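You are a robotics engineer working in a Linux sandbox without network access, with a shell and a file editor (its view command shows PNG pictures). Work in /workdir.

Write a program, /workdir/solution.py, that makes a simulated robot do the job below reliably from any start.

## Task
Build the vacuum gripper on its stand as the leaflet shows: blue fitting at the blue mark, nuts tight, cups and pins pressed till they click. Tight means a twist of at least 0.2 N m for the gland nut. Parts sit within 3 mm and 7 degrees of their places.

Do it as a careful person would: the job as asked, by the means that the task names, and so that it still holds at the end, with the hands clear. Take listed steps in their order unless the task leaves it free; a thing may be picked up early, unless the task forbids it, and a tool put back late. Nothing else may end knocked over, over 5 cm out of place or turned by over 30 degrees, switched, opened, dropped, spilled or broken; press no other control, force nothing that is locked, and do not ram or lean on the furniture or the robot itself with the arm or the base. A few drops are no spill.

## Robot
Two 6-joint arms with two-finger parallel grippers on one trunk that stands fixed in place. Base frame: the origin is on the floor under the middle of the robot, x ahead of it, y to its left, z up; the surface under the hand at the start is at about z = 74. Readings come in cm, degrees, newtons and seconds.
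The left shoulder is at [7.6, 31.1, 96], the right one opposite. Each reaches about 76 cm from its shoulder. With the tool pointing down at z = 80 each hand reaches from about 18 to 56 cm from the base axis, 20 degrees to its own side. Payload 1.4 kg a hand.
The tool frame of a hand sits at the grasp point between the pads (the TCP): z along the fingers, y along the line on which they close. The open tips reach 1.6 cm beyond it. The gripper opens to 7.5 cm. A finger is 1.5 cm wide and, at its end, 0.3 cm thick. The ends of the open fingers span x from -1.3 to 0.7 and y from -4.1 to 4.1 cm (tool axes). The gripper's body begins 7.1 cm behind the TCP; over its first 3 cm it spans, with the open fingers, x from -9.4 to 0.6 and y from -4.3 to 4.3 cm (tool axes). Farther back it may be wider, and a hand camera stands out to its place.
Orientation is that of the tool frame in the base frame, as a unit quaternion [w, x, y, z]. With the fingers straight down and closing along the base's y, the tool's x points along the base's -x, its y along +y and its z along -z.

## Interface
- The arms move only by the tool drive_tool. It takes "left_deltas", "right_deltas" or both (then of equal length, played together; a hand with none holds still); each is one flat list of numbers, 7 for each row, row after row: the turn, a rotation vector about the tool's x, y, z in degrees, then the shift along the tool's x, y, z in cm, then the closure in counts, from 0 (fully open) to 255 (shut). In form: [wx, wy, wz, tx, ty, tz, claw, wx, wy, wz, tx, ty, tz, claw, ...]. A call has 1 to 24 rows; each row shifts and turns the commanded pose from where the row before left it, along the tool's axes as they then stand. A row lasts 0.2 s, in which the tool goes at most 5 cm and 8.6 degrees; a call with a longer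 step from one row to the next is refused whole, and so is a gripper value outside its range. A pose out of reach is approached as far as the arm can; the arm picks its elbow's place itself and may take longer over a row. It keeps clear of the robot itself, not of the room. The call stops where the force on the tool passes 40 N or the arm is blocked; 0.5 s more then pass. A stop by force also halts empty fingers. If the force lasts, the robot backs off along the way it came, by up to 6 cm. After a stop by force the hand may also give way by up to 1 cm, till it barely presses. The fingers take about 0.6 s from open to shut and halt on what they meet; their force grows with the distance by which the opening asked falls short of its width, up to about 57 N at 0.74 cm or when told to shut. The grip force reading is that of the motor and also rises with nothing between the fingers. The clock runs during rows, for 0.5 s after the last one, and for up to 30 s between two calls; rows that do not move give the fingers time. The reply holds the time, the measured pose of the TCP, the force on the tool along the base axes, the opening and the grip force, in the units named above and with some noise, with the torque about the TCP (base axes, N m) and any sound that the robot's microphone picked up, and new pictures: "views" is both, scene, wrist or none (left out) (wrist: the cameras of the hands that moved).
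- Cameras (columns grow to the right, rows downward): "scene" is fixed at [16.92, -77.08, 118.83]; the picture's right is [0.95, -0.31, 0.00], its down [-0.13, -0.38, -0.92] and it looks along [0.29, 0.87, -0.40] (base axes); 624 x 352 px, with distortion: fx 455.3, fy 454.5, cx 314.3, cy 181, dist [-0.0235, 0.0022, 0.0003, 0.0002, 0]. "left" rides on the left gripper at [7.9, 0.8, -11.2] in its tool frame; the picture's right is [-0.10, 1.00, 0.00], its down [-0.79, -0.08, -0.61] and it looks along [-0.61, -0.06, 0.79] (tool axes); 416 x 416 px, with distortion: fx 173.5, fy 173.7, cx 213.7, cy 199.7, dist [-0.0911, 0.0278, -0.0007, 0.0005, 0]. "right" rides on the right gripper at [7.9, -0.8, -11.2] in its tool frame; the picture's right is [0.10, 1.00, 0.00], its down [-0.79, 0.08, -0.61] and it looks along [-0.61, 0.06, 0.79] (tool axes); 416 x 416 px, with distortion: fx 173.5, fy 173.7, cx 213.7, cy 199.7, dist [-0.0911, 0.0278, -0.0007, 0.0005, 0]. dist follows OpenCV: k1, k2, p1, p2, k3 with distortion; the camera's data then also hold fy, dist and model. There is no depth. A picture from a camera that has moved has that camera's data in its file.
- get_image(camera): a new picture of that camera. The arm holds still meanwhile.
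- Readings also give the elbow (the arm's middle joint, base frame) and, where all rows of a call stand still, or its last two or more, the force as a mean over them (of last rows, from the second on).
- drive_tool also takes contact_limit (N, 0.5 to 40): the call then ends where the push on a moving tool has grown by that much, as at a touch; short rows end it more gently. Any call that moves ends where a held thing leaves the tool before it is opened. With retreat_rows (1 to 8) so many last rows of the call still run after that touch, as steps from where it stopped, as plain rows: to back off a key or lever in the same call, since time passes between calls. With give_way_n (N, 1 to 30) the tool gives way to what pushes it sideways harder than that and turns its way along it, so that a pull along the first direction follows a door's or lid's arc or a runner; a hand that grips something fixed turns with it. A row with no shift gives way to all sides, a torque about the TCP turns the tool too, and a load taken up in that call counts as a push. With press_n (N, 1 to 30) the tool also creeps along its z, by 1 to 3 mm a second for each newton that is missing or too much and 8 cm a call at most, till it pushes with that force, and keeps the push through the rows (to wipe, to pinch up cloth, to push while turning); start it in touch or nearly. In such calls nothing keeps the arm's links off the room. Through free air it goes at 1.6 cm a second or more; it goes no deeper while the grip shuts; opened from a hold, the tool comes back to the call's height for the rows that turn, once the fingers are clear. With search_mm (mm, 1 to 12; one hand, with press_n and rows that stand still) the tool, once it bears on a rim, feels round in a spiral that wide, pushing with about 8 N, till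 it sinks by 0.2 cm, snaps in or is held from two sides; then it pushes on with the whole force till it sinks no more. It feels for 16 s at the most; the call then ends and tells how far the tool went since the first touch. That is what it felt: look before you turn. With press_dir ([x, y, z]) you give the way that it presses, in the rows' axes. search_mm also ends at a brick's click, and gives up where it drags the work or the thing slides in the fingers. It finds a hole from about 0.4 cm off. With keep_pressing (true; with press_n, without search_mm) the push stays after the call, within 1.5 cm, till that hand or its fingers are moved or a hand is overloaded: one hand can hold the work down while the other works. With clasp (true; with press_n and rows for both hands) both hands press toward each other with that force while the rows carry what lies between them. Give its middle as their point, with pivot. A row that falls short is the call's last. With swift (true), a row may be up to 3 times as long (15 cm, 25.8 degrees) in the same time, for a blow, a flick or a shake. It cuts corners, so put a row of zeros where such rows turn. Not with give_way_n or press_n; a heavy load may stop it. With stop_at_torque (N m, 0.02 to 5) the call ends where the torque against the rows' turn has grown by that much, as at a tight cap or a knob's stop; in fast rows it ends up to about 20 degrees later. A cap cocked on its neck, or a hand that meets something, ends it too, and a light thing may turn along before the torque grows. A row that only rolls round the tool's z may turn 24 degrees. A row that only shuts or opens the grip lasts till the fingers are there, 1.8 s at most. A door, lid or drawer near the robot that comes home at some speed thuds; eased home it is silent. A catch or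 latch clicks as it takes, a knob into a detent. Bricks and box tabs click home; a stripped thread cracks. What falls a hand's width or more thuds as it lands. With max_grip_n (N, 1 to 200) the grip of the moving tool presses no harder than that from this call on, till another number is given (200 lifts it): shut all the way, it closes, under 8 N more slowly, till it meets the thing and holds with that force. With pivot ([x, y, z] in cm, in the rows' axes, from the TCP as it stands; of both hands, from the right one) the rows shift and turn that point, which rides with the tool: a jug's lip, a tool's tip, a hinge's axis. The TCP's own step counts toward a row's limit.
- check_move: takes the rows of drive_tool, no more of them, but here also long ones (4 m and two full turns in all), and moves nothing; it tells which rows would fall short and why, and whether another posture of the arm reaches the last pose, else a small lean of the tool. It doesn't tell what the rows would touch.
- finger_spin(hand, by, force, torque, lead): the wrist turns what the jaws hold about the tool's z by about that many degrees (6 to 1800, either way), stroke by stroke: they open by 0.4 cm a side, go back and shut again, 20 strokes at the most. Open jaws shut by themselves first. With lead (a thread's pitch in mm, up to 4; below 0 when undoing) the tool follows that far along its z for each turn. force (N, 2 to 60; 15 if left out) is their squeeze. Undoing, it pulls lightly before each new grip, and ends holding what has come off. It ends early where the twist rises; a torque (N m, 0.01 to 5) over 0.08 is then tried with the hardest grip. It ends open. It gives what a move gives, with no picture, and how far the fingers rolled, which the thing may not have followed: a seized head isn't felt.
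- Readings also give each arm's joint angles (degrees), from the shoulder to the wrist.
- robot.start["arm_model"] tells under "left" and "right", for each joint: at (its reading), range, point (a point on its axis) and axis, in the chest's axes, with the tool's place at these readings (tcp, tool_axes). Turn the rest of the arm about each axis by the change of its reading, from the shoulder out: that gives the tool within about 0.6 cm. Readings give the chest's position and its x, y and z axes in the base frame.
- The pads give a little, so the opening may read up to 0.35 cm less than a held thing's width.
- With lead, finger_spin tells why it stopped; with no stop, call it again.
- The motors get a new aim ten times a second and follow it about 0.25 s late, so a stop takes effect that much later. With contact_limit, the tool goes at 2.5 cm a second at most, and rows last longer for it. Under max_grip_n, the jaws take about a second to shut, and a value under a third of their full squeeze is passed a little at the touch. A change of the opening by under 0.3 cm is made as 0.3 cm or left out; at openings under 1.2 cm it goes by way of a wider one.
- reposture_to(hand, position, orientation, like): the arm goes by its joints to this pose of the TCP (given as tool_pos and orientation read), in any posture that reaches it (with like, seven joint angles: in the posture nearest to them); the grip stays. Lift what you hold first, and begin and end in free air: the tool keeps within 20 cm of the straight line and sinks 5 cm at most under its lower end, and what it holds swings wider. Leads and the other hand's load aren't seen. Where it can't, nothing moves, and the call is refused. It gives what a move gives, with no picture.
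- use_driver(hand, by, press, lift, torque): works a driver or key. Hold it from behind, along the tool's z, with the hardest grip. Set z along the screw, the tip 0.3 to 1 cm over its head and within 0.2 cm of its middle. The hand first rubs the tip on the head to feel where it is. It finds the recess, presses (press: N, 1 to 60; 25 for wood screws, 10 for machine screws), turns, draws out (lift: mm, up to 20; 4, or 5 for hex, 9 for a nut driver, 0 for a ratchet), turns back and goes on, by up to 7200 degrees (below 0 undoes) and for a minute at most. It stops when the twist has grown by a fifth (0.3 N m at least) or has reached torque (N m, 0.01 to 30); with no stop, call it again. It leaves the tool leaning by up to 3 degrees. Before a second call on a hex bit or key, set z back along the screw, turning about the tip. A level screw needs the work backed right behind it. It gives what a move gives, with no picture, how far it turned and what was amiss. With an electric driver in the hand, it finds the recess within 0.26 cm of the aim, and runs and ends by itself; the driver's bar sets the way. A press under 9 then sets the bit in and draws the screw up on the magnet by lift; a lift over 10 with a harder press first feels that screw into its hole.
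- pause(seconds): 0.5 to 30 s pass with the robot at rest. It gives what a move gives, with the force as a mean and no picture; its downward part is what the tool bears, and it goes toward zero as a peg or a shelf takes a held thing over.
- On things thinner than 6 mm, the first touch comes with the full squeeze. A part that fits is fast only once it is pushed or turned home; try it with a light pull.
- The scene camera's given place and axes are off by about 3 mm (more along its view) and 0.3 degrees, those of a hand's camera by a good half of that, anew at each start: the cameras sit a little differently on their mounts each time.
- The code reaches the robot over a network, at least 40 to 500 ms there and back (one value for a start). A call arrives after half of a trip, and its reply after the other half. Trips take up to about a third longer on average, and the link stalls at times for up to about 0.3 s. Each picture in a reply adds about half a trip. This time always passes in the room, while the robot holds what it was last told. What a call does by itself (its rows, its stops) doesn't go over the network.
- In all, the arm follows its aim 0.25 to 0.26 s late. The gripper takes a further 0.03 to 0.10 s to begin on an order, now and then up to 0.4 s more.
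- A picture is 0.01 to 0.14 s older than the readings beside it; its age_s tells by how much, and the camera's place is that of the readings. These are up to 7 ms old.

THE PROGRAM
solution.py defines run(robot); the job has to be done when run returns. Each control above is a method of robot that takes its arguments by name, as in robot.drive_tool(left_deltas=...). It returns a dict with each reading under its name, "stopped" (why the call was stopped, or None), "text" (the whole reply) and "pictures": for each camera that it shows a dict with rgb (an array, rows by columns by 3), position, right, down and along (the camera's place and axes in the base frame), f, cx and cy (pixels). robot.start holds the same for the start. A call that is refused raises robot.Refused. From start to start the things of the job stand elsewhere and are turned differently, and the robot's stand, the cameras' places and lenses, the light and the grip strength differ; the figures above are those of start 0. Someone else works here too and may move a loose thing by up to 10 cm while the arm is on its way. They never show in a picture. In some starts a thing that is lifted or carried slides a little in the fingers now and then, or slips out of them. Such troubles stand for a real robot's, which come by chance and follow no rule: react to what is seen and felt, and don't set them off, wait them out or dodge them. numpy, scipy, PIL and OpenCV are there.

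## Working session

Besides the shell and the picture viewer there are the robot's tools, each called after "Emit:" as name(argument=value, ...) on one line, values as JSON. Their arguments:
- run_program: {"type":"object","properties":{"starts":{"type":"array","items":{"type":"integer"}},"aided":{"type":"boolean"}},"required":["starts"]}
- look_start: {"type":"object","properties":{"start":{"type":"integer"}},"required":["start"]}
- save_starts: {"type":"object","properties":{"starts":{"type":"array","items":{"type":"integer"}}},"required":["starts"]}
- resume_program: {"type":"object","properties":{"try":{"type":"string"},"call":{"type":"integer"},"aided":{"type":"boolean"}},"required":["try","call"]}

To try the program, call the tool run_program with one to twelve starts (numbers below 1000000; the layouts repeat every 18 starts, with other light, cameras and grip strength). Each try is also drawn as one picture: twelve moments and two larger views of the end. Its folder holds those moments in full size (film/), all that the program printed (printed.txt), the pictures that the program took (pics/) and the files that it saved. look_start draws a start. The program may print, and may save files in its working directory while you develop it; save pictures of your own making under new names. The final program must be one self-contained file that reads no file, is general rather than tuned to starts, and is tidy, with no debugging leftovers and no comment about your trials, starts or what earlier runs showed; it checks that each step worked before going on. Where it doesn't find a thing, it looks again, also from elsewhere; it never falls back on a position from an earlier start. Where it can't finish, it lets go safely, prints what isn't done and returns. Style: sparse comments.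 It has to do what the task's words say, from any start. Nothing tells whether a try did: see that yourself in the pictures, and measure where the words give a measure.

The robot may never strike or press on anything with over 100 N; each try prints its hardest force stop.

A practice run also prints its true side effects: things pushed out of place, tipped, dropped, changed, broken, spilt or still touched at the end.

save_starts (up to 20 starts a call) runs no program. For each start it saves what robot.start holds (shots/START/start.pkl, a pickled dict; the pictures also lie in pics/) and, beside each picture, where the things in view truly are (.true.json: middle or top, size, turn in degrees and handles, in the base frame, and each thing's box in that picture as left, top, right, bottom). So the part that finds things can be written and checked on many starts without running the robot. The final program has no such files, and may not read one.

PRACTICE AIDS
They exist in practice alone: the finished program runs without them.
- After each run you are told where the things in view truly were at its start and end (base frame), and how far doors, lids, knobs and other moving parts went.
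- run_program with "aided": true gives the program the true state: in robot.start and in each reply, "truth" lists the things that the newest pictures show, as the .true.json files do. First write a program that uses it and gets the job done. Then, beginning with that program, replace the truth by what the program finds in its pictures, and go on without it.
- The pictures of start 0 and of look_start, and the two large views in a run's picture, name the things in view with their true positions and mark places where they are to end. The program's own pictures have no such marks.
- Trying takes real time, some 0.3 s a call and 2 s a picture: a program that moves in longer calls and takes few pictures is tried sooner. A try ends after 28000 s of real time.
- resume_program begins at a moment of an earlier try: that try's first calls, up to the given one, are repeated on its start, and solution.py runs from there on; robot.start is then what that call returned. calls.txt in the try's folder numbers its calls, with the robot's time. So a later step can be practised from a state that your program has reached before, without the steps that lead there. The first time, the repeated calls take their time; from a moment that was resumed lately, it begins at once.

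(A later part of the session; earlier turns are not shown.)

```bash
cd /workdir && cat kin.py && cat vis.py
```

```text
import numpy as np
import cv2
from scipy.spatial.transform import Rotation

DOWN = np.diag([-1.0, 1.0, -1.0])
UP = np.array([0.0, 0.0, 1.0])


def rot(v):
    return cv2.Rodrigues(np.radians(np.asarray(v, float)))[0]


def rotvec(R):
    return np.degrees(Rotation.from_matrix(R).as_rotvec())


def rz(a):
    return rot([0, 0, a])


def unit(v):
    return v / np.maximum(np.linalg.norm(v, axis=-1, keepdims=True), 1e-12)


def wrap(a):
    return (a + 180.0) % 360.0 - 180.0


def aim(heading, tilt):
    return rz(heading) @ rot([0, -tilt, 0]) @ DOWN


class Kinematics:
    JOINTS = [0, 1, 3, 4, 5, 6]

    def __init__(self, start, side):
        m = start['arm_model'][side]
        origin, axes = np.array(start['chest position']), np.array(start['chest axes']).T
        self.at = np.array(m['at'])[self.JOINTS]
        self.range = np.array(m['range'])[self.JOINTS]
        self.point = np.array(m['point'])[self.JOINTS] @ axes.T + origin
        self.axis = unit(np.array(m['axis'])[self.JOINTS] @ axes.T)
        self.tcp = axes @ np.array(m['tcp']) + origin
        self.tool = Rotation.from_matrix(axes @ np.array(m['tool_axes']).T).as_matrix()
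        P, A = self.point, self.axis
        self.base = P[0, :2]
        self.shoulder = np.linalg.norm(P[1, :2] - self.base), P[1, 2]
        wrist = P[4] + A[4] * ((P[5] - P[4]) @ A[4])
        self.links = [np.linalg.norm(v) for v in (P[2] - P[1], P[3] - P[2], wrist - P[3])]
        self.offset = self.tool.T @ (self.tcp - wrist)
        mirror = np.sign(A[0, 2])
        self.sign = np.array([mirror, 1, 1, 1, mirror, mirror])
        self.zero = np.zeros(6)
        self.zero = self.at - self.inverse(self.tcp, self.tool)

    def chain(self, q):
        R, t, points, axes = np.eye(3), np.zeros(3), [], []
        for p, a, d in zip(self.point, self.axis, q - self.at):
            points.append(R @ p + t)
            axes.append(R @ a)
            R = R @ rot(a * d)
            t = points[-1] - R @ p
        return R @ self.tcp + t, R @ self.tool, np.array(points), np.array(axes)

    def forward(self, q):
        return self.chain(q)[:2]

    def jacobian(self, q):
        p, _, points, axes = self.chain(q)
        return np.vstack([np.cross(axes, p - points).T, axes.T])

    def inverse(self, p, R):
        a, b, c = self.links
        wrist = p - R @ self.offset
        yaw = np.arctan2(*(wrist[:2] - self.base)[::-1])
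        out = np.array([np.cos(yaw), np.sin(yaw), 0.0])
        side = np.array([-out[1], out[0], 0.0])
        z = R[:, 2]
        pitch = np.arctan2(z @ out, z[2]) % (2 * np.pi)
        r = (wrist[:2] - self.base) @ out[:2] - c * np.sin(pitch) - self.shoulder[0]
        h = wrist[2] - c * np.cos(pitch) - self.shoulder[1]
        cos = (r * r + h * h - a * a - b * b) / (2 * a * b)
        if abs(cos) > 1:
            return None
        elbow = np.arccos(cos)
        upper = np.arctan2(r, h) - np.arctan2(b * np.sin(elbow), a + b * cos)
        hinge = np.cos(pitch) * out - np.sin(pitch) * UP
        roll = np.arctan2(-hinge @ R[:, 1], hinge @ R[:, 0])
        raw = [yaw, upper, elbow, pitch - upper - elbow, -np.arcsin(z @ side), roll]
        return self.zero + self.sign * np.degrees(raw)

    def margin(self, q):
        return -99.0 if q is None else min((q - self.range[:, 0]).min(), (self.range[:, 1] - q).min(), q[2] - self.zero[2])


def read_pose(reply, side):
    w, x, y, z = reply[side + '_orientation']
    return np.array(reply[side + '_tool_pos'], float), Rotation.from_quat([x, y, z, w]).as_matrix()
from kin import *
from scipy.spatial import ConvexHull

TABLE = 74.0
COLOURS = {
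    'mat': (108, 140, 178), 'white': (205, 212, 222), 'alu': (180, 196, 216), 'bar': (50, 56, 70),
    'hole': (8, 8, 10), 'chrome': (185, 192, 205), 'bronze': (165, 110, 60), 'pin': (175, 155, 45),
    'brass': (165, 140, 45), 'red': (175, 55, 45), 'blue': (40, 85, 190), 'hand': (40, 42, 48)}
MATERIALS = list(COLOURS)
PALETTE = np.array(list(COLOURS.values()), float)
OPPONENT = np.array([[0.2, 0.2, 0.2], [0.71, -0.71, 0.0], [0.41, 0.41, -0.82]])


class Hull:
    """Convex solid given by its corners."""

    def __init__(self, points, material, weight=1.0, crease=0.0, base=1.0):
        self.points, self.material = np.array(points, float), MATERIALS.index(material)
        self.weight, self.crease, self.base = weight, crease, base
        hull = ConvexHull(self.points)
        self.planes = np.unique(hull.equations.round(6), axis=0)
        self.centre = self.points.mean(0)
        self.radius = np.linalg.norm(self.points - self.centre, axis=1).max()
        self.edges = []
        for i, others in enumerate(hull.neighbors):
            for j in others[others > i]:
                a, b = hull.equations[i, :3], hull.equations[j, :3]
                if a @ b < 0.99999:
                    self.edges.append((*np.intersect1d(hull.simplices[i], hull.simplices[j]), a, b))

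    def outline(self, eye, spacing):
        for i, j, a, b in self.edges:
            p, q = self.points[i], self.points[j]
            front = int(a @ (eye - p) > 0) + int(b @ (eye - p) > 0)
            weight = [0, self.base if min(a[2], b[2]) < -0.99 else 1, self.crease if max(a[2], b[2]) > 0.99 else 0][front]
            if weight:
                dp, dq = np.linalg.norm(p - eye), np.linalg.norm(q - eye)
                n = int(np.linalg.norm((p - eye) / dp - (q - eye) / dq) / spacing)
                s = np.arange(1, n) / max(n, 1)
                s = s * dp / (s * dp + (1 - s) * dq)
                yield p + s[:, None] * (q - p), unit(q - p), (a + b) * [1, 1, front == 1], weight, front == 2

    def hit(self, eye, rays):
        rate = rays @ self.planes[:, :3].T
        t = -(self.planes[:, :3] @ eye + self.planes[:, 3]) / np.where(rate == 0, 1e-12, rate)
        near, far = np.where(rate < 0, t, -np.inf).max(1), np.where(rate >= 0, t, np.inf).min(1)
        return np.where((near < far) & (near > 0), near, np.inf)


def box(x0, x1, y0, y1, z0, z1, *style):
    return Hull([(x, y, z) for x in (x0, x1) for y in (y0, y1) for z in (z0, z1)], *style)


class Cone:
    """Frustum round a line parallel to the body's z."""

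    def __init__(self, z0, z1, r0, r1, material, weight=1.0, x=0.0):
        self.foot, self.length, self.r0, self.r1 = np.array([x, 0.0, z0]), z1 - z0, r0, r1
        self.material, self.weight = MATERIALS.index(material), weight
        self.slope = (r1 - r0) / self.length
        self.centre = self.foot + UP * self.length / 2
        self.radius = np.hypot(self.length / 2, max(r0, r1))

    def outline(self, eye, spacing):
        e = eye - self.foot
        step = spacing * np.linalg.norm(e) * 0.6
        toward = np.arctan2(e[1], e[0])
        half = np.arccos(np.clip((self.r0 + self.slope * e[2]) / max(np.hypot(*e[:2]), 1e-6), -1, 1))
        for z, r, facing in ((0.0, self.r0, e[2] < 0), (self.length, self.r1, e[2] > self.length)):
            a0, a1 = (half, 2 * np.pi - half) if facing else (-half, half)
            n = int(round((a1 - a0) * r / step))
            a = toward + a0 + (a1 - a0) * (np.arange(n) + 0.5) / max(n, 1)
            X = self.foot + np.c_[r * np.cos(a), r * np.sin(a), np.full(n, z)]
            yield X, np.c_[-np.sin(a), np.cos(a), np.zeros(n)], X - self.centre, 1, False
        for a in (toward - half, toward + half) if 0 < half < np.pi else ():
            out = np.array([np.cos(a), np.sin(a), 0.0])
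            line = out * (self.r1 - self.r0) + UP * self.length
            n = int(round(np.linalg.norm(np.cross(line, unit(e))) / step))
            yield self.foot + out * self.r0 + ((np.arange(n) + 0.5) / max(n, 1))[:, None] * line, unit(line), out, 1, False

    def hit(self, eye, rays):
        e = eye - self.foot
        r, dr = self.r0 + self.slope * e[2], self.slope * rays[:, 2]
        a = (rays[:, :2] ** 2).sum(1) - dr * dr
        b = rays[:, :2] @ e[:2] - r * dr
        disc = b * b - a * (e[:2] @ e[:2] - r * r)
        t = (-b - np.sqrt(np.maximum(disc, 0))) / np.where(a == 0, 1e-12, a)
        z = e[2] + t * rays[:, 2]
        best = np.where((disc > 0) & (t > 0) & (z >= 0) & (z <= self.length), t, np.inf)
        for z, radius in ((0.0, self.r0), (self.length, self.r1)):
            t = (z - e[2]) / np.where(rays[:, 2] == 0, 1e-12, rays[:, 2])
            inside = (t > 0) & (((e[:2] + t[:, None] * rays[:, :2]) ** 2).sum(1) < radius ** 2)
            best = np.where(inside, np.minimum(best, t), best)
        return best


class Body:
    def __init__(self, name, solids, p=(0, 0, TABLE), R=np.eye(3)):
        self.name, self.solids, self.p, self.R = name, solids, np.array(p, float), R

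    def at(self, local):
        return np.asarray(local, float) @ self.R.T + self.p


class View:
    """A picture and the estimate of the camera's true pose."""

    def __init__(self, picture):
        self.rgb = picture['rgb'].astype(np.float32)
        self.p = np.array(picture['position'], float)
        self.R = Rotation.from_matrix(np.array([picture[k] for k in ('right', 'down', 'along')]).T).as_matrix()
        self.f = np.array([picture['f'], picture.get('fy', picture['f'])])
        self.c = np.array([picture['cx'], picture['cy']]) - 0.5
        self.dist = np.array(picture.get('dist', np.zeros(5)), float)

    def lens(self, X):
        x, y = np.clip(X[:, :2] / np.maximum(X[:, 2:], 1e-3), -3, 3).T
        k1, k2, p1, p2, k3 = self.dist
        r = x * x + y * y
        s = 1 + r * (k1 + r * (k2 + r * k3))
        return np.c_[x * s + 2 * p1 * x * y + p2 * (r + 2 * x * x), y * s + p1 * (r + 2 * y * y) + 2 * p2 * x * y] * self.f + self.c

    def project(self, X):
        return self.lens((np.reshape(X, (-1, 3)) - self.p) @ self.R)

    def rays(self, uv):
        K = np.array([[self.f[0], 0, self.c[0]], [0, self.f[1], self.c[1]], [0, 0, 1]])
        n = cv2.undistortPointsIter(np.array(uv, float).reshape(-1, 1, 2), K, self.dist, None, None, (3, 30, 1e-6))[:, 0]
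        return unit(np.c_[n, np.ones(len(n))] @ self.R.T)

    def within(self, uv, border=2):
        return ((uv >= border) & (uv <= np.array(self.rgb.shape[1::-1]) - 1 - border)).all(-1)

    def sample(self, uv, image=None):
        uv = uv.astype(np.float32)
        return cv2.remap(self.rgb if image is None else image, uv[..., 0], uv[..., 1], cv2.INTER_CUBIC, borderMode=cv2.BORDER_REPLICATE)


def cast(bodies, eye, rays):
    """Depth, material, body and solid that each ray meets first."""
    depth = np.where((rays[:, 2] < -1e-3) & (eye[2] > TABLE), (TABLE - 0.02 - eye[2]) / np.minimum(rays[:, 2], -1e-3), 1e4)
    found = np.tile([0, -1, -1], (len(rays), 1))
    for i, body in enumerate(bodies):
        e, local = body.R.T @ (eye - body.p), rays @ body.R
        for j, solid in enumerate(body.solids):
            to = solid.centre - e
            reach = to @ to - solid.radius ** 2
            near = np.flatnonzero(local @ to > np.sqrt(reach)) if reach > 0 else np.arange(len(rays))
            if len(near):
                t = solid.hit(e, local[near])
                closer = t < depth[near]
                depth[near[closer]], found[near[closer]] = t[closer], (solid.material, i, j)
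    return depth, *found.T


def outlines(view, bodies, wanted, spacing=3.0):
    """Points on the visible outlines of the wanted bodies, with the colour step expected across each."""
    rows = []
    for i, body in enumerate(bodies):
        eye = body.R.T @ (view.p - body.p)
        for j, solid in enumerate(body.solids if body in wanted else ()):
            for X, T, away, weight, crease in solid.outline(eye, spacing / view.f[0]) if solid.weight else ():
                row = np.empty((len(X), 17))
                row[:, :3], row[:, 3:6], row[:, 6:9], row[:, 9:12] = X, body.at(X), T @ body.R.T, away @ body.R.T
                row[:, 12:] = i, j, solid.weight * weight, solid.material, crease
                rows.append(row)
    rows = np.vstack(rows + [np.zeros((0, 17))])
    rows = rows[view.within(view.project(rows[:, 3:6]), 3)]
    local, X, T, away = (rows[:, k:k + 3] for k in (0, 3, 6, 9))
    owner, part, material = (rows[:, k].astype(int) for k in (12, 13, 15))
    distance, ray = np.linalg.norm(X - view.p, axis=1), unit(X - view.p)
    out = unit(np.cross(T, ray))
    out *= np.sign((away * out).sum(1))[:, None]
    crease = rows[:, 16] > 0
    shifts = np.array([-0.15, -1.3, 0.4, 1.6, -3.0, 3.0]) / view.f[0]
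    depth, seen, whose, which = (a.reshape(6, -1) for a in cast(bodies, view.p, unit(ray + shifts[:, None, None] * out).reshape(-1, 3)))
    hand = MATERIALS.index('hand')
    good = (whose[0] == owner) & (which[0] == part) & (seen[1] == material)
    good &= np.where(crease, (seen[3] == material) | (seen[3] == 0), (seen[2] == seen[3]) & (seen[2] != material))
    good &= (material == hand) | (seen != hand).all(0)
    uv = view.project(X)
    normal = unit(view.project(X + 0.01 * T) - uv)[:, ::-1] * [1, -1]
    normal *= np.sign((normal * (view.project(X + 0.01 * out) - uv)).sum(1))[:, None]
    edges = dict(local=local, uv=uv, normal=normal, owner=owner, part=part, weight=rows[:, 14], inner=material, outer=seen[2],
                 step=PALETTE[seen[2]] * (1 - 0.3 * crease[:, None]) - PALETTE[material])
    return {k: v[good] for k, v in edges.items()}


def measure(view, edges, reach):
    """Finds the colour step nearest to each outline point; adds its place and a weight."""
    s = np.arange(-reach - 2.0, reach + 2.01, 0.5)
    if not len(edges['uv']):
        return dict(edges, found=edges['uv'], trust=edges['weight'], offset=edges['weight'])
    profile = view.sample(edges['uv'][:, None] + s[:, None] * edges['normal'][:, None]) @ OPPONENT.T
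    step = edges['step'] @ OPPONENT.T
    size = np.linalg.norm(step, axis=1)
    level = np.einsum('nsc,nc->ns', profile, unit(step))
    slope = (level[:, 6:] - level[:, :-6]) * 0.25 + (level[:, 5:-1] - level[:, 1:-5]) * 0.5 + (level[:, 4:-2] - level[:, 2:-4]) * 0.45
    s = s[4:-4]
    a, b, c = slope[:, :-2], slope[:, 1:-1], slope[:, 2:]
    score = np.where((b >= a) & (b > c), np.minimum(b, size[:, None]) * np.exp(-0.5 * (s / reach) ** 2), 0)
    k, n = score.argmax(1), np.arange(len(score))
    a, b, c = a[n, k], b[n, k], c[n, k]
    offset = s[k] + 0.25 * (c - a) / np.maximum(2 * b - a - c, 1e-3) * (score[n, k] > 0)
    trust = edges['weight'] * (score[n, k] > 0) * (b > 0.2 * size) * (size > 12) * np.clip((b - 4) / 16, 0, 1)
    return dict(edges, found=edges['uv'] + offset[:, None] * edges['normal'], trust=trust, offset=offset)


def linearise(view, X, edges):
    """Misfit of each outline point in pixels, and its gradient in the base frame."""
    uv = view.project(X)
    grad = np.stack([((view.project(X + d) - uv) * edges['normal']).sum(1) for d in np.eye(3) * 1e-3], 1) * 1e3
    return ((edges['found'] - uv) * edges['normal']).sum(1), grad


def twist_rows(X, grad, centre):
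    return np.c_[grad, np.radians(np.cross(X - centre, grad))]


def shift(thing, twist, centre):
    turn = rot(twist[3:])
    thing.p, thing.R = centre + turn @ (thing.p - centre) + twist[:3], turn @ thing.R
```

```bash
cd /workdir && cat shapes0.py && cat devlog.py && cat exp_arm.py && cat solution.py | tail -80
```

```text
from vis import *
G0={'sl': 12.963, 'sw': 3.95, 'sh': 0.753, 'p0': 6.04, 'p1': 12.178, 'pw': 2.376, 'ph': 2.563, 'm0': 8.502, 'm1': 12.541, 'my0': -3.763, 'my1': -2.562, 'g0': 6.299, 'g1': 8.517, 'gy0': 1.56, 'gy1': 2.345, 'gh': 3.304, 'e0': 11.266, 'e1': 12.106, 'ew': 1.185, 't1': 15.169, 'tw': 1.165, 'th': 0.382, 'ml': 11.193, 'mw': 1.501, 'mh': 2.05, 'bh': 3.0, 'br': 0.713, 'bi': 0.543, 'b0': 3.076, 'b1': 9.231, 'hx': 6.153, 'hr': 0.362, 'rl': 7.995, 'rw': 6.489, 'rh': 1.8, 'fy': -4.495, 'fr': 0.458, 'fh': 1.171, 'pr': 0.576, 'pz': 2.433, 'pt': 0.228, 'pz1': 3.649, 'bl': 9.488, 'bw': 5.485, 'bz': 0.8, 'ny': -2.8, 'cy': 2.997, 'nr': 1.307, 'nh': 1.391, 'ni': 0.442, 'cr': 0.622, 'cz': 1.242, 'cm': 0.729, 'cz2': 1.381, 'ct': 0.788, 'ch': 2.002, 'fb': 0.1, 'pb': 0.1, 'nb': 0.1, 'cb': 0.1, 'bb': 2.05}
def build(G):
    g=type('g',(),G)
    S={}
    S['stand']=[box(-g.sl,g.sl,-g.sw,g.sw,0,g.sh,'alu',1,1,0),box(g.m0,g.m1,g.my0,g.my1,g.sh,g.sh+.02,'blue'),box(-g.t1,g.t1,-g.tw,g.tw,0,g.th,'alu',.7,1,0)]
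    for k in (1,-1):
        S['stand']+=[box(k*g.p0,k*g.p1,-g.pw,g.pw,g.sh,g.ph,'alu',.5,.6,0),box(k*g.e0,k*g.e1,-g.ew,g.ew,g.ph,g.gh,'white',.3,.5,0)]
        S['stand']+=[box(k*g.g0,k*g.g1,j*g.gy0,j*g.gy1,g.ph,g.gh,'white',.3,.5,0) for j in (1,-1)]
    S['manifold']=[box(-g.ml,g.ml,-g.mw,g.mw,0,g.mh,'bar',1,.3,.05),box(9.2,10.4,-3.2,-2.1,.4,1.6,'blue',0),box(9.2,10.4,-2.1,-1.5,.4,1.6,'chrome',0)]
    for x in (-g.b1,-g.b0,g.b0,g.b1): S['manifold']+=[Cone(g.bb,g.bh,g.br,g.br,'chrome',.7,x),Cone(g.bh,g.bh+.002,g.bi,g.bi,'hole',1,x)]
    for x in (-g.hx,g.hx): S['manifold']+=[Cone(g.mh,g.mh+.002,g.hr,g.hr,'hole',1,x)]
    def mv(c,x,y,z):
        c.foot=c.foot+[x,y,z];c.centre=c.centre+[x,y,z];return c
    S['rack']=[box(-g.rl,g.rl,-g.rw,g.rw,0,g.rh,'white',1,.5,.05)]
    for x in (-6,-2,2,6): S['rack']+=[mv(Cone(g.fb,g.fh,g.fr,g.fr,'bronze'),x,g.fy,1.8),mv(Cone(0,4.2,.45,.45,'chrome',0),x,4.5,1.8)]
    for x in (-2,2): S['rack']+=[mv(Cone(g.pb,g.pz,g.pr,g.pr,'pin'),x,0,1.8),mv(Cone(g.pz,g.pz1,g.pr,g.pt,'pin'),x,0,1.8)]
    S['board']=[box(-g.bl,g.bl,-g.bw,g.bw,0,g.bz,'white',1,.5,.05)]
    for x in (-7.2,-2.4,2.4,7.2):
        S['board']+=[mv(Cone(g.nb,g.nh,g.nr,g.nr,'brass'),x,g.ny,.8),mv(Cone(g.nh,g.nh+.002,g.ni,g.ni,'hole',.3),x,g.ny,.8)]
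        S['board']+=[mv(c,x,g.cy,.8) for c in (Cone(g.cb,g.cz,g.cr,g.cr,'red'),Cone(g.cz,g.cz2,g.cr,g.cm,'red'),Cone(g.cz2,1.6,g.cm,.55,'red'),Cone(1.6,g.ch,.55,g.ct,'red'))]
    return S
H0=dict(t0=.2,t1=.62,t2a=1.98,t2b=1.8,xt=-.4,xb1=-2.6,xb2=-5.0,zt=1.6)
def hand_solids(side,w,H=H0):
    h=type('h',(),H);S=[]
    for sg in (1,-1):
        t2=h.t2a if (sg>0)==(side=='left') else h.t2b
        lv=[(h.zt,h.xt,h.t0),(-1.1,h.xb1,h.t1),(-4,h.xb2,t2),(-5.2,-9.4,2.4),(-7.1,-9.4,2.4)]
        ring=[[(x,sg*(w/2+y),z) for x,y in ((.6,0),(.6,t),(xb,0),(xb,t*.5))] for z,xb,t in lv]
        S+=[Hull(a+b,'hand',1. if i<2 else 0) for i,(a,b) in enumerate(zip(ring,ring[1:]))]
    return S+[box(-9.4,.6,-4.3,4.3,-10.1,-6,'hand',0),Cone(-22,-10,3,3,'hand',0,-4.4)]

import pickle as _pk
class Rec:
    def __init__(s, robot):
        s._r = robot; s.start = robot.start; s.Refused = robot.Refused; s.log = [('start', {}, s._slim(robot.start))]
    def _slim(s, r):
        if not isinstance(r, dict): return r
        d = dict(r)
        d['pictures'] = {k: {**{a: b for a, b in p.items() if a != 'rgb'}, 'png': cv2.imencode('.png', p['rgb'])[1]} for k, p in (r.get('pictures') or {}).items()}
        return d
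    def note(s, **kw): s.log[-1][1].update({'_' + k: v for k, v in kw.items()})
    def __getattr__(s, n):
        f = getattr(s._r, n)
        def g(**kw):
            r = f(**kw); s.log.append((n, dict(kw), s._slim(r))); return r
        return g
    def save(s): _pk.dump(s.log, open('log.pkl', 'wb'))

np.set_printoptions(precision=2, suppress=True, linewidth=200)
class Arm:
    def __init__(s, robot, h):
        s.robot, s.h = robot, h
        s.r = robot.start
        s.k = Kinematics(s.r, h)
        s.p, s.R = read_pose(s.r, h)
        s.claw = 0
    def go(s, p, R=None, views=None, step=3., hold=0, **kw):
        R = s.R if R is None else R
        p = np.array(p, float)
        q0, q1 = s.k.inverse(s.p, s.R), s.k.inverse(p, R)
        n = 1
        while True:
            path = [(s.p, s.R)] + [s.k.forward(q0 + (q1 - q0) * i / n) for i in range(1, n)] + [(p, R)]
            rows = [list(rotvec(a[1].T @ b[1])) + list(a[1].T @ (b[0] - a[0])) + [s.claw] for a, b in zip(path, path[1:])]
            if all(np.linalg.norm(r[:3]) < 8 and np.linalg.norm(r[3:6]) < step for r in rows): break
            n += 1
        rows += [[0] * 6 + [s.claw]] * hold
        for i in range(0, len(rows), 24):
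            a = {s.h + '_deltas': [float(x) for r in rows[i:i + 24] for x in r]}
            if views and i + 24 >= len(rows): a['views'] = views
            s.r = s.robot.drive_tool(**a, **kw)
        s.p, s.R = p, R
        s.robot.note(cmd=(s.h, p, R))
        pm, Rm = read_pose(s.r, s.h)
        if s.r['stopped'] or np.linalg.norm(pm - p) > 1.5: print(s.h, 'go', p, 'err', pm - p, rotvec(Rm @ R.T), s.r['stopped'])
        return s.r
    def _slim(s, r):
        if not isinstance(r, dict): return r
        d = dict(r)
        d['pictures'] = {k: {**{a: b for a, b in p.items() if a != 'rgb'}, 'png': cv2.imencode('.png', p['rgb'])[1]} for k, p in (r.get('pictures') or {}).items()}
        return d
    def note(s, **kw): s.log[-1][1].update({'_' + k: v for k, v in kw.items()})
    def __getattr__(s, n):
        f = getattr(s._r, n)
        def g(**kw):
            r = f(**kw); s.log.append((n, dict(kw), s._slim(r))); return r
        return g
    def save(s): _pk.dump(s.log, open('log.pkl', 'wb'))

np.set_printoptions(precision=2, suppress=True, linewidth=200)
class Arm:
    def __init__(s, robot, h):
        s.robot, s.h = robot, h
        s.r = robot.start
        s.k = Kinematics(s.r, h)
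        s.p, s.R = read_pose(s.r, h)
        s.claw = 0
    def go(s, p, R=None, views=None, step=3., hold=0, **kw):
        R = s.R if R is None else R
        p = np.array(p, float)
        q0, q1 = s.k.inverse(s.p, s.R), s.k.inverse(p, R)
        n = 1
        while True:
            path = [(s.p, s.R)] + [s.k.forward(q0 + (q1 - q0) * i / n) for i in range(1, n)] + [(p, R)]
            rows = [list(rotvec(a[1].T @ b[1])) + list(a[1].T @ (b[0] - a[0])) + [s.claw] for a, b in zip(path, path[1:])]
            if all(np.linalg.norm(r[:3]) < 8 and np.linalg.norm(r[3:6]) < step for r in rows): break
            n += 1
        rows += [[0] * 6 + [s.claw]] * hold
        for i in range(0, len(rows), 24):
            a = {s.h + '_deltas': [float(x) for r in rows[i:i + 24] for x in r]}
            if views and i + 24 >= len(rows): a['views'] = views
            s.r = s.robot.drive_tool(**a, **kw)
        s.p, s.R = p, R
        s.robot.note(cmd=(s.h, p, R))
        pm, Rm = read_pose(s.r, s.h)
        if s.r['stopped'] or np.linalg.norm(pm - p) > 1.5: print(s.h, 'go', p, 'err', pm - p, rotvec(Rm @ R.T), s.r['stopped'])
        return s.r
def run(robot):
    robot = Rec(robot)
    a = Arm(robot, 'left'); b = Arm(robot, 'right')
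    b.go([28, -38, 97], aim(0, 5))
    out = open('o.txt', 'w')
    def show(tag):
        pm, Rm = read_pose(a.r, 'left')
        print(tag, 'cmd', a.p, 'err', pm - a.p, rotvec(Rm @ a.R.T).round(1), a.r.get('left_mean force', a.r['left_ft_force']), a.r['left_wrist_torque'], a.r['clock'], a.r['stopped'] or '', [(k, v) for k, v in a.r.items() if not k.startswith(('left', 'right', 'chest', 'clock', 'text', 'stopped', 'pict'))] or '', file=out)
    a.claw = 235
    a.go([36, 28, 85], aim(0, 15)); a.go([36, 28, 78], hold=2); show('arrive')
    for i in range(2): a.go(a.p, hold=4); show('hold')
    for ax in range(3):
        for d in (.05, .05, .1, -.05, -.05, -.1, -.1, .1):
            a.go(a.p + np.eye(3)[ax] * d, hold=2); show('xyz'[ax] + str(d))
    a.go([36, 28, 76.6], hold=2)
    for i in range(12):
        a.go(a.p - [0, 0, .25], hold=2); show('down')
        if a.r['left_mean force'][2] > 24: break
    a.go(a.p, hold=10); show('hold')
    a.go([36, 28, 78], hold=2); show('up')
    a.go([36, 28, 73], step=.25, contact_limit=5); show('contact')
    a.go(a.p, hold=2); show('hold')
    a.go(a.p + [0, 0, 3], hold=2); show('up3')
    a.p, _ = read_pose(a.r, 'left')
    a.go([36, 28, 76], hold=2); show('near')
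    a.go(a.p, hold=15, press_n=20, press_dir=[float(x) for x in a.R.T @ -UP]); show('press')
    a.go(a.p, hold=2); show('hold')
    a.go(a.p + [0, 0, 3], hold=2); show('up3')
    a.p, _ = read_pose(a.r, 'left')
    a.go([36, 28, 76], hold=2); show('near')
    a.go(a.p, hold=5, press_n=15, search_mm=2, press_dir=[float(x) for x in a.R.T @ -UP]); show('search')
    a.go(a.p, hold=2); show('hold')
    a.go(a.p + [0, 0, 3], hold=2); show('up3')
    a.p, _ = read_pose(a.r, 'left')
    for z, t in ((77, 0), (77, 20), (83, 0), (90, 0)):
        a.go([36, 22, z], aim(0, t))
        print(z, t, robot.check_move(left_deltas=[0, 0, 0] + [float(x) for x in a.R.T @ [-22, 0, 0]] + [235])['text'], file=out)
    a.go([36, 28, 90])
    out.close(); robot.save()
```

```bash
cd /workdir && cat armfit.py && cat ba2.py && cat fing.py && cat geo.py mont.py dv.py ov.py; ls runs runs/004_start0 shots/0 shots/0/pics
```

```text
from kin import *
import pickle,sys
from scipy.optimize import minimize
np.set_printoptions(precision=3,suppress=True,linewidth=200)
DATA=pickle.load(open('armerr.pkl','rb'))
def skew(p): return np.cross(np.eye(3),p)
def feats(k,q,sg):
    p,R,P,A=k.chain(q);J=k.jacobian(q)*np.r_[[np.pi/180]*3,1,1,1][:,None]
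    com=p+R@[-4.4,0,-12]
    masses=[(1.3,(P[1]+P[2])/2,1),(1.0,(P[2]+P[3])/2,2),(.8,(P[3]+P[4])/2,3),(1.0,com,5)]
    tau=np.array([sum(np.cross(c-P[j],[0,0,-m*.098])@A[j] for m,c,l in masses if l>=j) for j in range(6)])
    F={}
    for j in range(6):
        F['off%d'%j]=J[:,[j]];F['sag%d'%j]=J[:,[j]]*tau[j];F['dir%d'%j]=J[:,[j]]*sg[j];F['gain%d'%j]=J[:,[j]]*np.radians(q[j]-[15,40,80,55,90,0][j])
    F['lash4']=J[:,[4]]*np.tanh(tau[4]/.02)
    F['tool_t']=np.vstack([R,0*R]);F['tool_r']=np.vstack([0*R,R])
    F['base_t']=np.eye(6)[:,:3];F['base_r']=np.vstack([np.radians(np.cross(np.eye(3),p-P[0])).T,np.eye(3)])[:,:2]
    for n in (1,2,3):
        F['harm%d'%n]=np.hstack([J*np.sin(n*np.radians(q)),J*np.cos(n*np.radians(q))])
    return F,J
SETS=[]
for key,(k,rows) in DATA.items():
    rows=rows[:-3]
    FF=[feats(k,r[0],r[3]) for r in rows];names=list(FF[0][0]);n=len(rows)
    Ks={a:(lambda M:M@M.T)(np.vstack([f[a] for f,J in FF])) for a in names}
    from scipy.linalg import block_diag
    for j in range(6): Ks['noise%d'%j]=block_diag(*[np.outer(J[:,j],J[:,j]) for f,J in FF])
    Ks['meas']=block_diag(*[r[2] for r in rows]);Ks['nt']=np.diag(np.tile([1,1,1,0,0,0.],n));Ks['nr']=np.diag(np.tile([0,0,0,1,1,1.],n))
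    SETS.append((key,Ks,np.concatenate([r[1] for r in rows]),FF))
names=list(Ks)
def nll(x):
    f=0;g=np.zeros(len(x))
    for _,Ks,y,_ in SETS:
        K=sum(Ks[a]*np.exp(2*v) for a,v in zip(names,x));Ki=np.linalg.inv(K);al=Ki@y
        f+=.5*y@al+.5*np.linalg.slogdet(K)[1];M=Ki-np.outer(al,al)
        g+=[(M*Ks[a]).sum()*np.exp(2*v) for a,v in zip(names,x)]
    return f,g
r=minimize(nll,np.full(len(names),-1.5),jac=True,method='L-BFGS-B',bounds=[(-6,2)]*len(names))
print({a:round(float(np.exp(v)),3) for a,v in zip(names,r.x)})
for key,Ks,y,FF in SETS:
    K=sum(Ks[a]*np.exp(2*v) for a,v in zip(names,r.x));Ki=np.linalg.inv(K);al=Ki@y
    loo=np.array([np.linalg.solve(Ki[i:i+6,i:i+6],al[i:i+6]) for i in range(0,len(y),6)])
    co={a:np.exp(2*v)*np.vstack([f[a] for f,J in FF]).T@al for a,v in zip(names,r.x) if a in FF[0][0]}
    print(key,'loo',loo.std(0));print('   ',*[(p,np.concatenate([co[p+str(j)] for j in range(6)]).round(2).tolist()) for p in ('off','sag','dir')],co['lash4'],co['tool_t'],co['tool_r'])
from ba import *
def remap(a,b,X):
    if isinstance(a,Cone):
        f=(X[:,2]-a.foot[2])/a.length;o=unit((X-a.foot)*[1,1,0])
        return b.foot+o*(b.r0+f*(b.r1-b.r0))[:,None]+UP*(f*b.length)[:,None]
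    best=np.full(len(X),9.);Y=X.copy()
    for i,j,_,_ in a.edges:
        p,q=a.points[i],a.points[j];s=np.clip((X-p)@(q-p)/((q-p)@(q-p)),0,1);d=np.linalg.norm(p+s[:,None]*(q-p)-X,axis=1);m=d<best
        best[m]=d[m];Y[m]=b.points[i]+s[m,None]*(b.points[j]-b.points[i])
    return Y
def same(a,b): return np.allclose(np.r_[a.foot,a.length,a.r0,a.r1],np.r_[b.foot,b.length,b.r0,b.r1],atol=1e-7,rtol=0) if isinstance(a,Cone) else np.allclose(a.points,b.points,atol=1e-7,rtol=0)
if __name__=='__main__':
  D=pickle.load(open('ba0.pkl','rb'));G=dict(G0);keys=list(G);runs=[]
  for d,(TP,sc) in D.items():
    L=geo.load(d);V=views(L)
    D1=pickle.load(open('ba1.pkl','rb'))[1][d]
    for v,s in zip(V,D1[1]): v.score,v.p,v.R,_=s
    runs.append((d,[Body(k,None,*v) for k,v in D1[0].items()],V,TP))
  nk=len(keys);ex=np.zeros(3);N=nk+3+12*len(runs)
  for it,reach in enumerate((3,2,2,2,2)):
    S=build(G);dS=[build({**G,k:G[k]+.01}) for k in keys]
    dep={(n,j):[i for i in range(nk) if not same(s,dS[i][n][j])] for n in S for j,s in enumerate(S[n])}
    H=np.eye(N)*4;b=np.zeros(N);back=[];allr=[]
    for ri,(d,bodies,V,TP) in enumerate(runs):
        for bi,bd in enumerate(bodies):
            bd.solids=S[bd.name];o=nk+3+12*ri+3*bi
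            if bd.name in('rack','board'):
                for a in (0,1): H[o+a,o+a]+=1e3;b[o+a]+=1e3*(TP[bd.name][a]-bd.p[a])
        for v in V:
            if it==22:
                best=(fitcam(v,bodies,(3,2)),v.p,v.R);rng=np.random.default_rng(0)
                for k in range(6):
                    if best[0]>.7: break
                    v.p,v.R=v.p0.copy(),v.R0.copy()
                    if k: shift(v,rng.normal(size=6)*[.4,.4,.4,2,2,2],v.tp)
                    s=fitcam(v,bodies)
                    if s>best[0]: best=(s,v.p,v.R)
                _,v.p,v.R=best
            sethand(v);B=bodies+[v.hand];e=measure(v,outlines(v,B,bodies),reach);X=world_pts(B,e);r,g=linearise(v,X,e)
            J=np.zeros((len(r),N));C=-twist_rows(X,g,v.tp)
            li=v.sample(e['found'][:,None]+np.array([-1.5,1.5])[:,None]*e['normal'][:,None]).mean(2)
            J[:,nk]=(li[:,0]-li[:,1])/(li.sum(1)+1);J[:,nk+1:nk+3]=e['normal'];r=r-J[:,nk:nk+3]@ex
            for bi,bd in enumerate(bodies):
                m=e['owner']==bi;o=nk+3+12*ri+3*bi;J[m,o:o+3]=twist_rows(X[m],g[m],bd.p)[:,[0,1,5]]
                for j in np.unique(e['part'][m]):
                    mm=m&(e['part']==j)
                    for i in dep[bd.name,j]: J[mm,i]=(((remap(S[bd.name][j],dS[i][bd.name][j],e['local'][mm])-e['local'][mm])@bd.R.T)*g[mm]).sum(1)/.01
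            s=max(.7,reach*.45);w=e['trust']/(1+(r/s)**2)**2*4
            v.score=(e['trust']*np.exp(-.5*(r/.8)**2)).sum()/e['weight'].sum();v.e=e;e['res']=r
            A=np.linalg.inv(C.T@(C*w[:,None])+np.eye(6)*.5);CJ=C.T@(J*w[:,None]);cb=C.T@(w*r);v.cov=A
            H+=J.T@(J*w[:,None])-CJ.T@A@CJ;b+=J.T@(w*r)-CJ.T@A@cb;back.append((v,A,CJ,cb));allr.append(r[e['trust']>.3])
    for k in ('rh','bz'): H[keys.index(k),keys.index(k)]+=1e9
    x=np.linalg.solve(H,b)
    for i,k in enumerate(keys): G[k]+=x[i]
    ex+=x[nk:nk+3]
    for ri,(d,bodies,V,TP) in enumerate(runs):
        for bi,bd in enumerate(bodies): o=nk+3+12*ri+3*bi;shift(bd,np.array([x[o],x[o+1],0,0,0,x[o+2]]),bd.p)
    for v,A,CJ,cb in back: shift(v,A@(cb-CJ@x),v.tp)
    print(it,np.median(abs(np.concatenate(allr))),ex,np.mean([v.score for v,*_ in back]),flush=True)
  print({k:round(float(v),3) for k,v in G.items()})
  for d,bodies,V,TP in runs:
    print([(b.name,b.p[:2],round(rotvec(b.R)[2],2)) for b in bodies])
  pickle.dump((G,{d:({b.name:(b.p,b.R) for b in bodies},[(v.score,v.p,v.R,v.cov) for v in V]) for d,bodies,V,TP in runs}),open('ba1.pkl','wb'))
  import collections
  C=collections.defaultdict(list)
  for d,bodies,V,TP in runs:
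    for v in V:
        e=v.e
        for i in np.flatnonzero(e['trust']>0):
            if v.score>.7: C[(bodies[e['owner'][i]].name,MATERIALS[e['inner'][i]],MATERIALS[e['outer'][i]],'low' if e['local'][i,2]<.01 else '')].append(e['res'][i])
  for k,r in sorted(C.items()):
    if 0: print(k,len(r),'%.2f %.2f'%(np.median(r),1.48*np.median(abs(r-np.median(r)))))
from ba2 import *
import shapes0
V=[]
for d in ('004_start0','004_start5','004_start7'):
    W=views(geo.load(d))
    for side in ('left','right'):
        w=[v for v in W if v.side==side];V.append(w[2:24:5]+w[-4:-1])
for s in range(18):
    if s not in (0,5,7):
        for v in views([(0,0,geo.start(s))]): V.append([v])
H=dict(H0);keys=list(H);nk=len(keys);M=np.zeros((len(V),6));P=np.diag(1/np.array([.17]*3+[.17]*3)**2)
for g in V:
    for v in g: v.hand.p=np.zeros(3);v.hand.R=np.eye(3)
for reach in (5,4,3,2,2,2):
    A0=np.eye(nk)*10;b0=np.zeros(nk);back=[];rs=[]
    for gi,grp in enumerate(V):
        Js,Cs,ws,rr=[],[],[],[]
        for v in grp:
            v.R=v.hR.T;v.p=-v.R@v.hp;shift(v,M[gi],v.p);v.hand.solids=S=hand_solids(v.side,v.w,H)
            e=measure(v,outlines(v,[v.hand],[v.hand]),reach);X=e['local'];r,g=linearise(v,X,e)
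            li=v.sample(e['found'][:,None]+np.array([-1.5,1.5])[:,None]*e['normal'][:,None]).mean(2);r=r-.65*(li[:,0]-li[:,1])/(li.sum(1)+1)
            J=np.zeros((len(r),nk))
            for i,k in enumerate(keys):
                S2=hand_solids(v.side,v.w,{**H,k:H[k]+.01})
                for j in np.unique(e['part']): m=e['part']==j;J[m,i]=((remap(S[j],S2[j],X[m])-X[m])*g[m]).sum(1)/.01
            Js.append(J);Cs.append(-twist_rows(X,g,v.p));rr.append(r);ws.append(e['trust']/(1+(r/max(.7,reach*.45))**2)**2*4)
        J,C,r,w=np.vstack(Js),np.vstack(Cs),np.concatenate(rr),np.concatenate(ws);rs.append(np.median(abs(r)))
        A=np.linalg.inv(C.T@(C*w[:,None])+P);CJ=C.T@(J*w[:,None]);cb=C.T@(w*r)-P@M[gi]
        A0+=J.T@(J*w[:,None])-CJ.T@A@CJ;b0+=J.T@(w*r)-CJ.T@A@cb;back.append((A,CJ,cb))
    A0[keys.index('zt'),keys.index('zt')]+=1e8
    x=np.linalg.solve(A0,b0)
    for k,d in zip(keys,x): H[k]=round(H[k]+d,3)
    for gi,(A,CJ,cb) in enumerate(back): M[gi]+=A@(cb-CJ@x)
print({k:float(v) for k,v in H.items()},np.array(rs));print(M[:6]);print(M[0::2].mean(0),M[1::2].mean(0),M.std(0),np.sqrt(np.diag(back[0][0])),np.sqrt(np.diag(back[-1][0])))
for side in ('left','right'):
    W=[v for g in V for v in g if v.side==side];print(np.mean([-v.hR.T@v.hp for v in W],0).round(3).tolist(),np.mean([rotvec(v.hR.T) for v in W],0))
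import numpy as np,cv2,pickle,json
def K(p): return np.array([[p['f'],0,p['cx']],[0,p.get('fy',p['f']),p['cy']],[0,0,1.]])
def Rc(p): return np.array([p['right'],p['down'],p['along']]).T
def ray(p,uv):
    n=cv2.undistortPointsIter(np.array(uv,float).reshape(-1,1,2),K(p),np.array(p['dist'],float),None,None,(3,50,1e-9)).reshape(-1,2)
    d=np.c_[n,np.ones(len(n))]@Rc(p).T
    return d/np.linalg.norm(d,axis=1)[:,None]
def onz(p,uv,z):
    d=ray(p,uv);o=np.array(p['position']);return o+d*((z-o[2])/d[:,2])[:,None]
def proj(p,X):
    Xc=(np.array(X,float).reshape(-1,3)-p['position'])@Rc(p)
    return cv2.projectPoints(Xc,np.zeros(3),np.zeros(3),K(p),np.array(p['dist'],float))[0].reshape(-1,2)
def start(s): return pickle.load(open(f'/workdir/shots/{s}/start.pkl','rb'))
def load(d):
    L=pickle.load(open(f'/workdir/runs/{d}/log.pkl','rb'))
    for n,kw,r in L:
        if isinstance(r,dict):
            for p in r.get('pictures',{}).values(): p['rgb']=cv2.imdecode(p['png'],1)
    return L
import cv2,numpy as np,sys
def mont(files,cols,out,scale=1):
    ims=[cv2.imread(f) if isinstance(f,str) else f for f in files]
    ims=[cv2.resize(i,None,fx=scale,fy=scale,interpolation=cv2.INTER_CUBIC) for i in ims]
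    h=max(i.shape[0] for i in ims);w=max(i.shape[1] for i in ims)
    rows=(len(ims)+cols-1)//cols
    M=np.zeros((rows*h,cols*w,3),np.uint8)
    for k,i in enumerate(ims):
        M[k//cols*h:k//cols*h+i.shape[0],k%cols*w:k%cols*w+i.shape[1]]=i
    cv2.imwrite(out,M)
if __name__=='__main__':
    mont(sys.argv[4:],int(sys.argv[2]),sys.argv[1],float(sys.argv[3]))
from vis import *
def draw(view,edges,S=3,found=False,crop=None):
    im=cv2.resize(np.clip(view.rgb,0,255).astype(np.uint8)[...,::-1].copy(),None,fx=S,fy=S,interpolation=cv2.INTER_CUBIC)
    for i,uv in enumerate(edges['uv']):
        ok=('trust' not in edges) or (edges['trust'][i]>0 and abs(edges['offset'][i])<1)
        cv2.circle(im,tuple(int(round(v*16)) for v in (uv+.5)*S-.5),16,(0,255,0) if ok else (255,0,255),-1,cv2.LINE_AA,4)
    return im
def truth_poses(L):
    """x,y,yaw of manifold, rack, board from the first truth seen of each part"""
    P={}
    for n,kw,r in L:
        for t in (r.get('truth') or []): P.setdefault(t['name'],{})[tuple(t['centre'][:2])]=t['yaw']
    out={}
    (c,y),=list(P['gripper manifold'].items())[:1];out['manifold']=np.r_[c+rz(y)[:2,:2]@[0,.85],y]
    for k,a,b,ya,yb in (('rack','bronze filter','cup stem',-4.5,4.5),('board','gland nut','suction cup',-2.8,3.0)):
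        n,yy=(a,ya) if len(P[a])==4 else (b,yb)
        y=list(P[n].values())[0];out[k]=np.r_[np.mean(list(P[n]),0)-rz(y)[:2,:2]@[0,yy],y]
    return out
from ba import *
from mont import mont
G,D=pickle.load(open('ba1.pkl','rb'));S=build(G);ims=[]
for a in sys.argv[1:]:
    s,i=a.split(':');d='004_start'+s;i=int(i)
    V=views(geo.load(d));v=V[i];_,v.p,v.R,_=D[d][1][i];sethand(v)
    bodies=[Body(k,S[k],p,R) for k,(p,R) in D[d][0].items()];B=bodies+[v.hand]
    ims.append(draw(v,measure(v,outlines(v,B,B),2),2.2)[:540][::-1,::-1])
mont(ims,2,'v/a.png')
runs:
002_start1
003_start0
004_start0
004_start5
004_start7
005_start0

runs/004_start0:
calls.txt
film
film.png
log.pkl
pics
printed.txt
solution.py

shots/0:
pics
start.pkl

shots/0/pics:
000_left.json
000_left.png
000_left.true.json
000_right.json
000_right.png
000_right.true.json
000_scene.json
000_scene.png
000_scene.true.json
```

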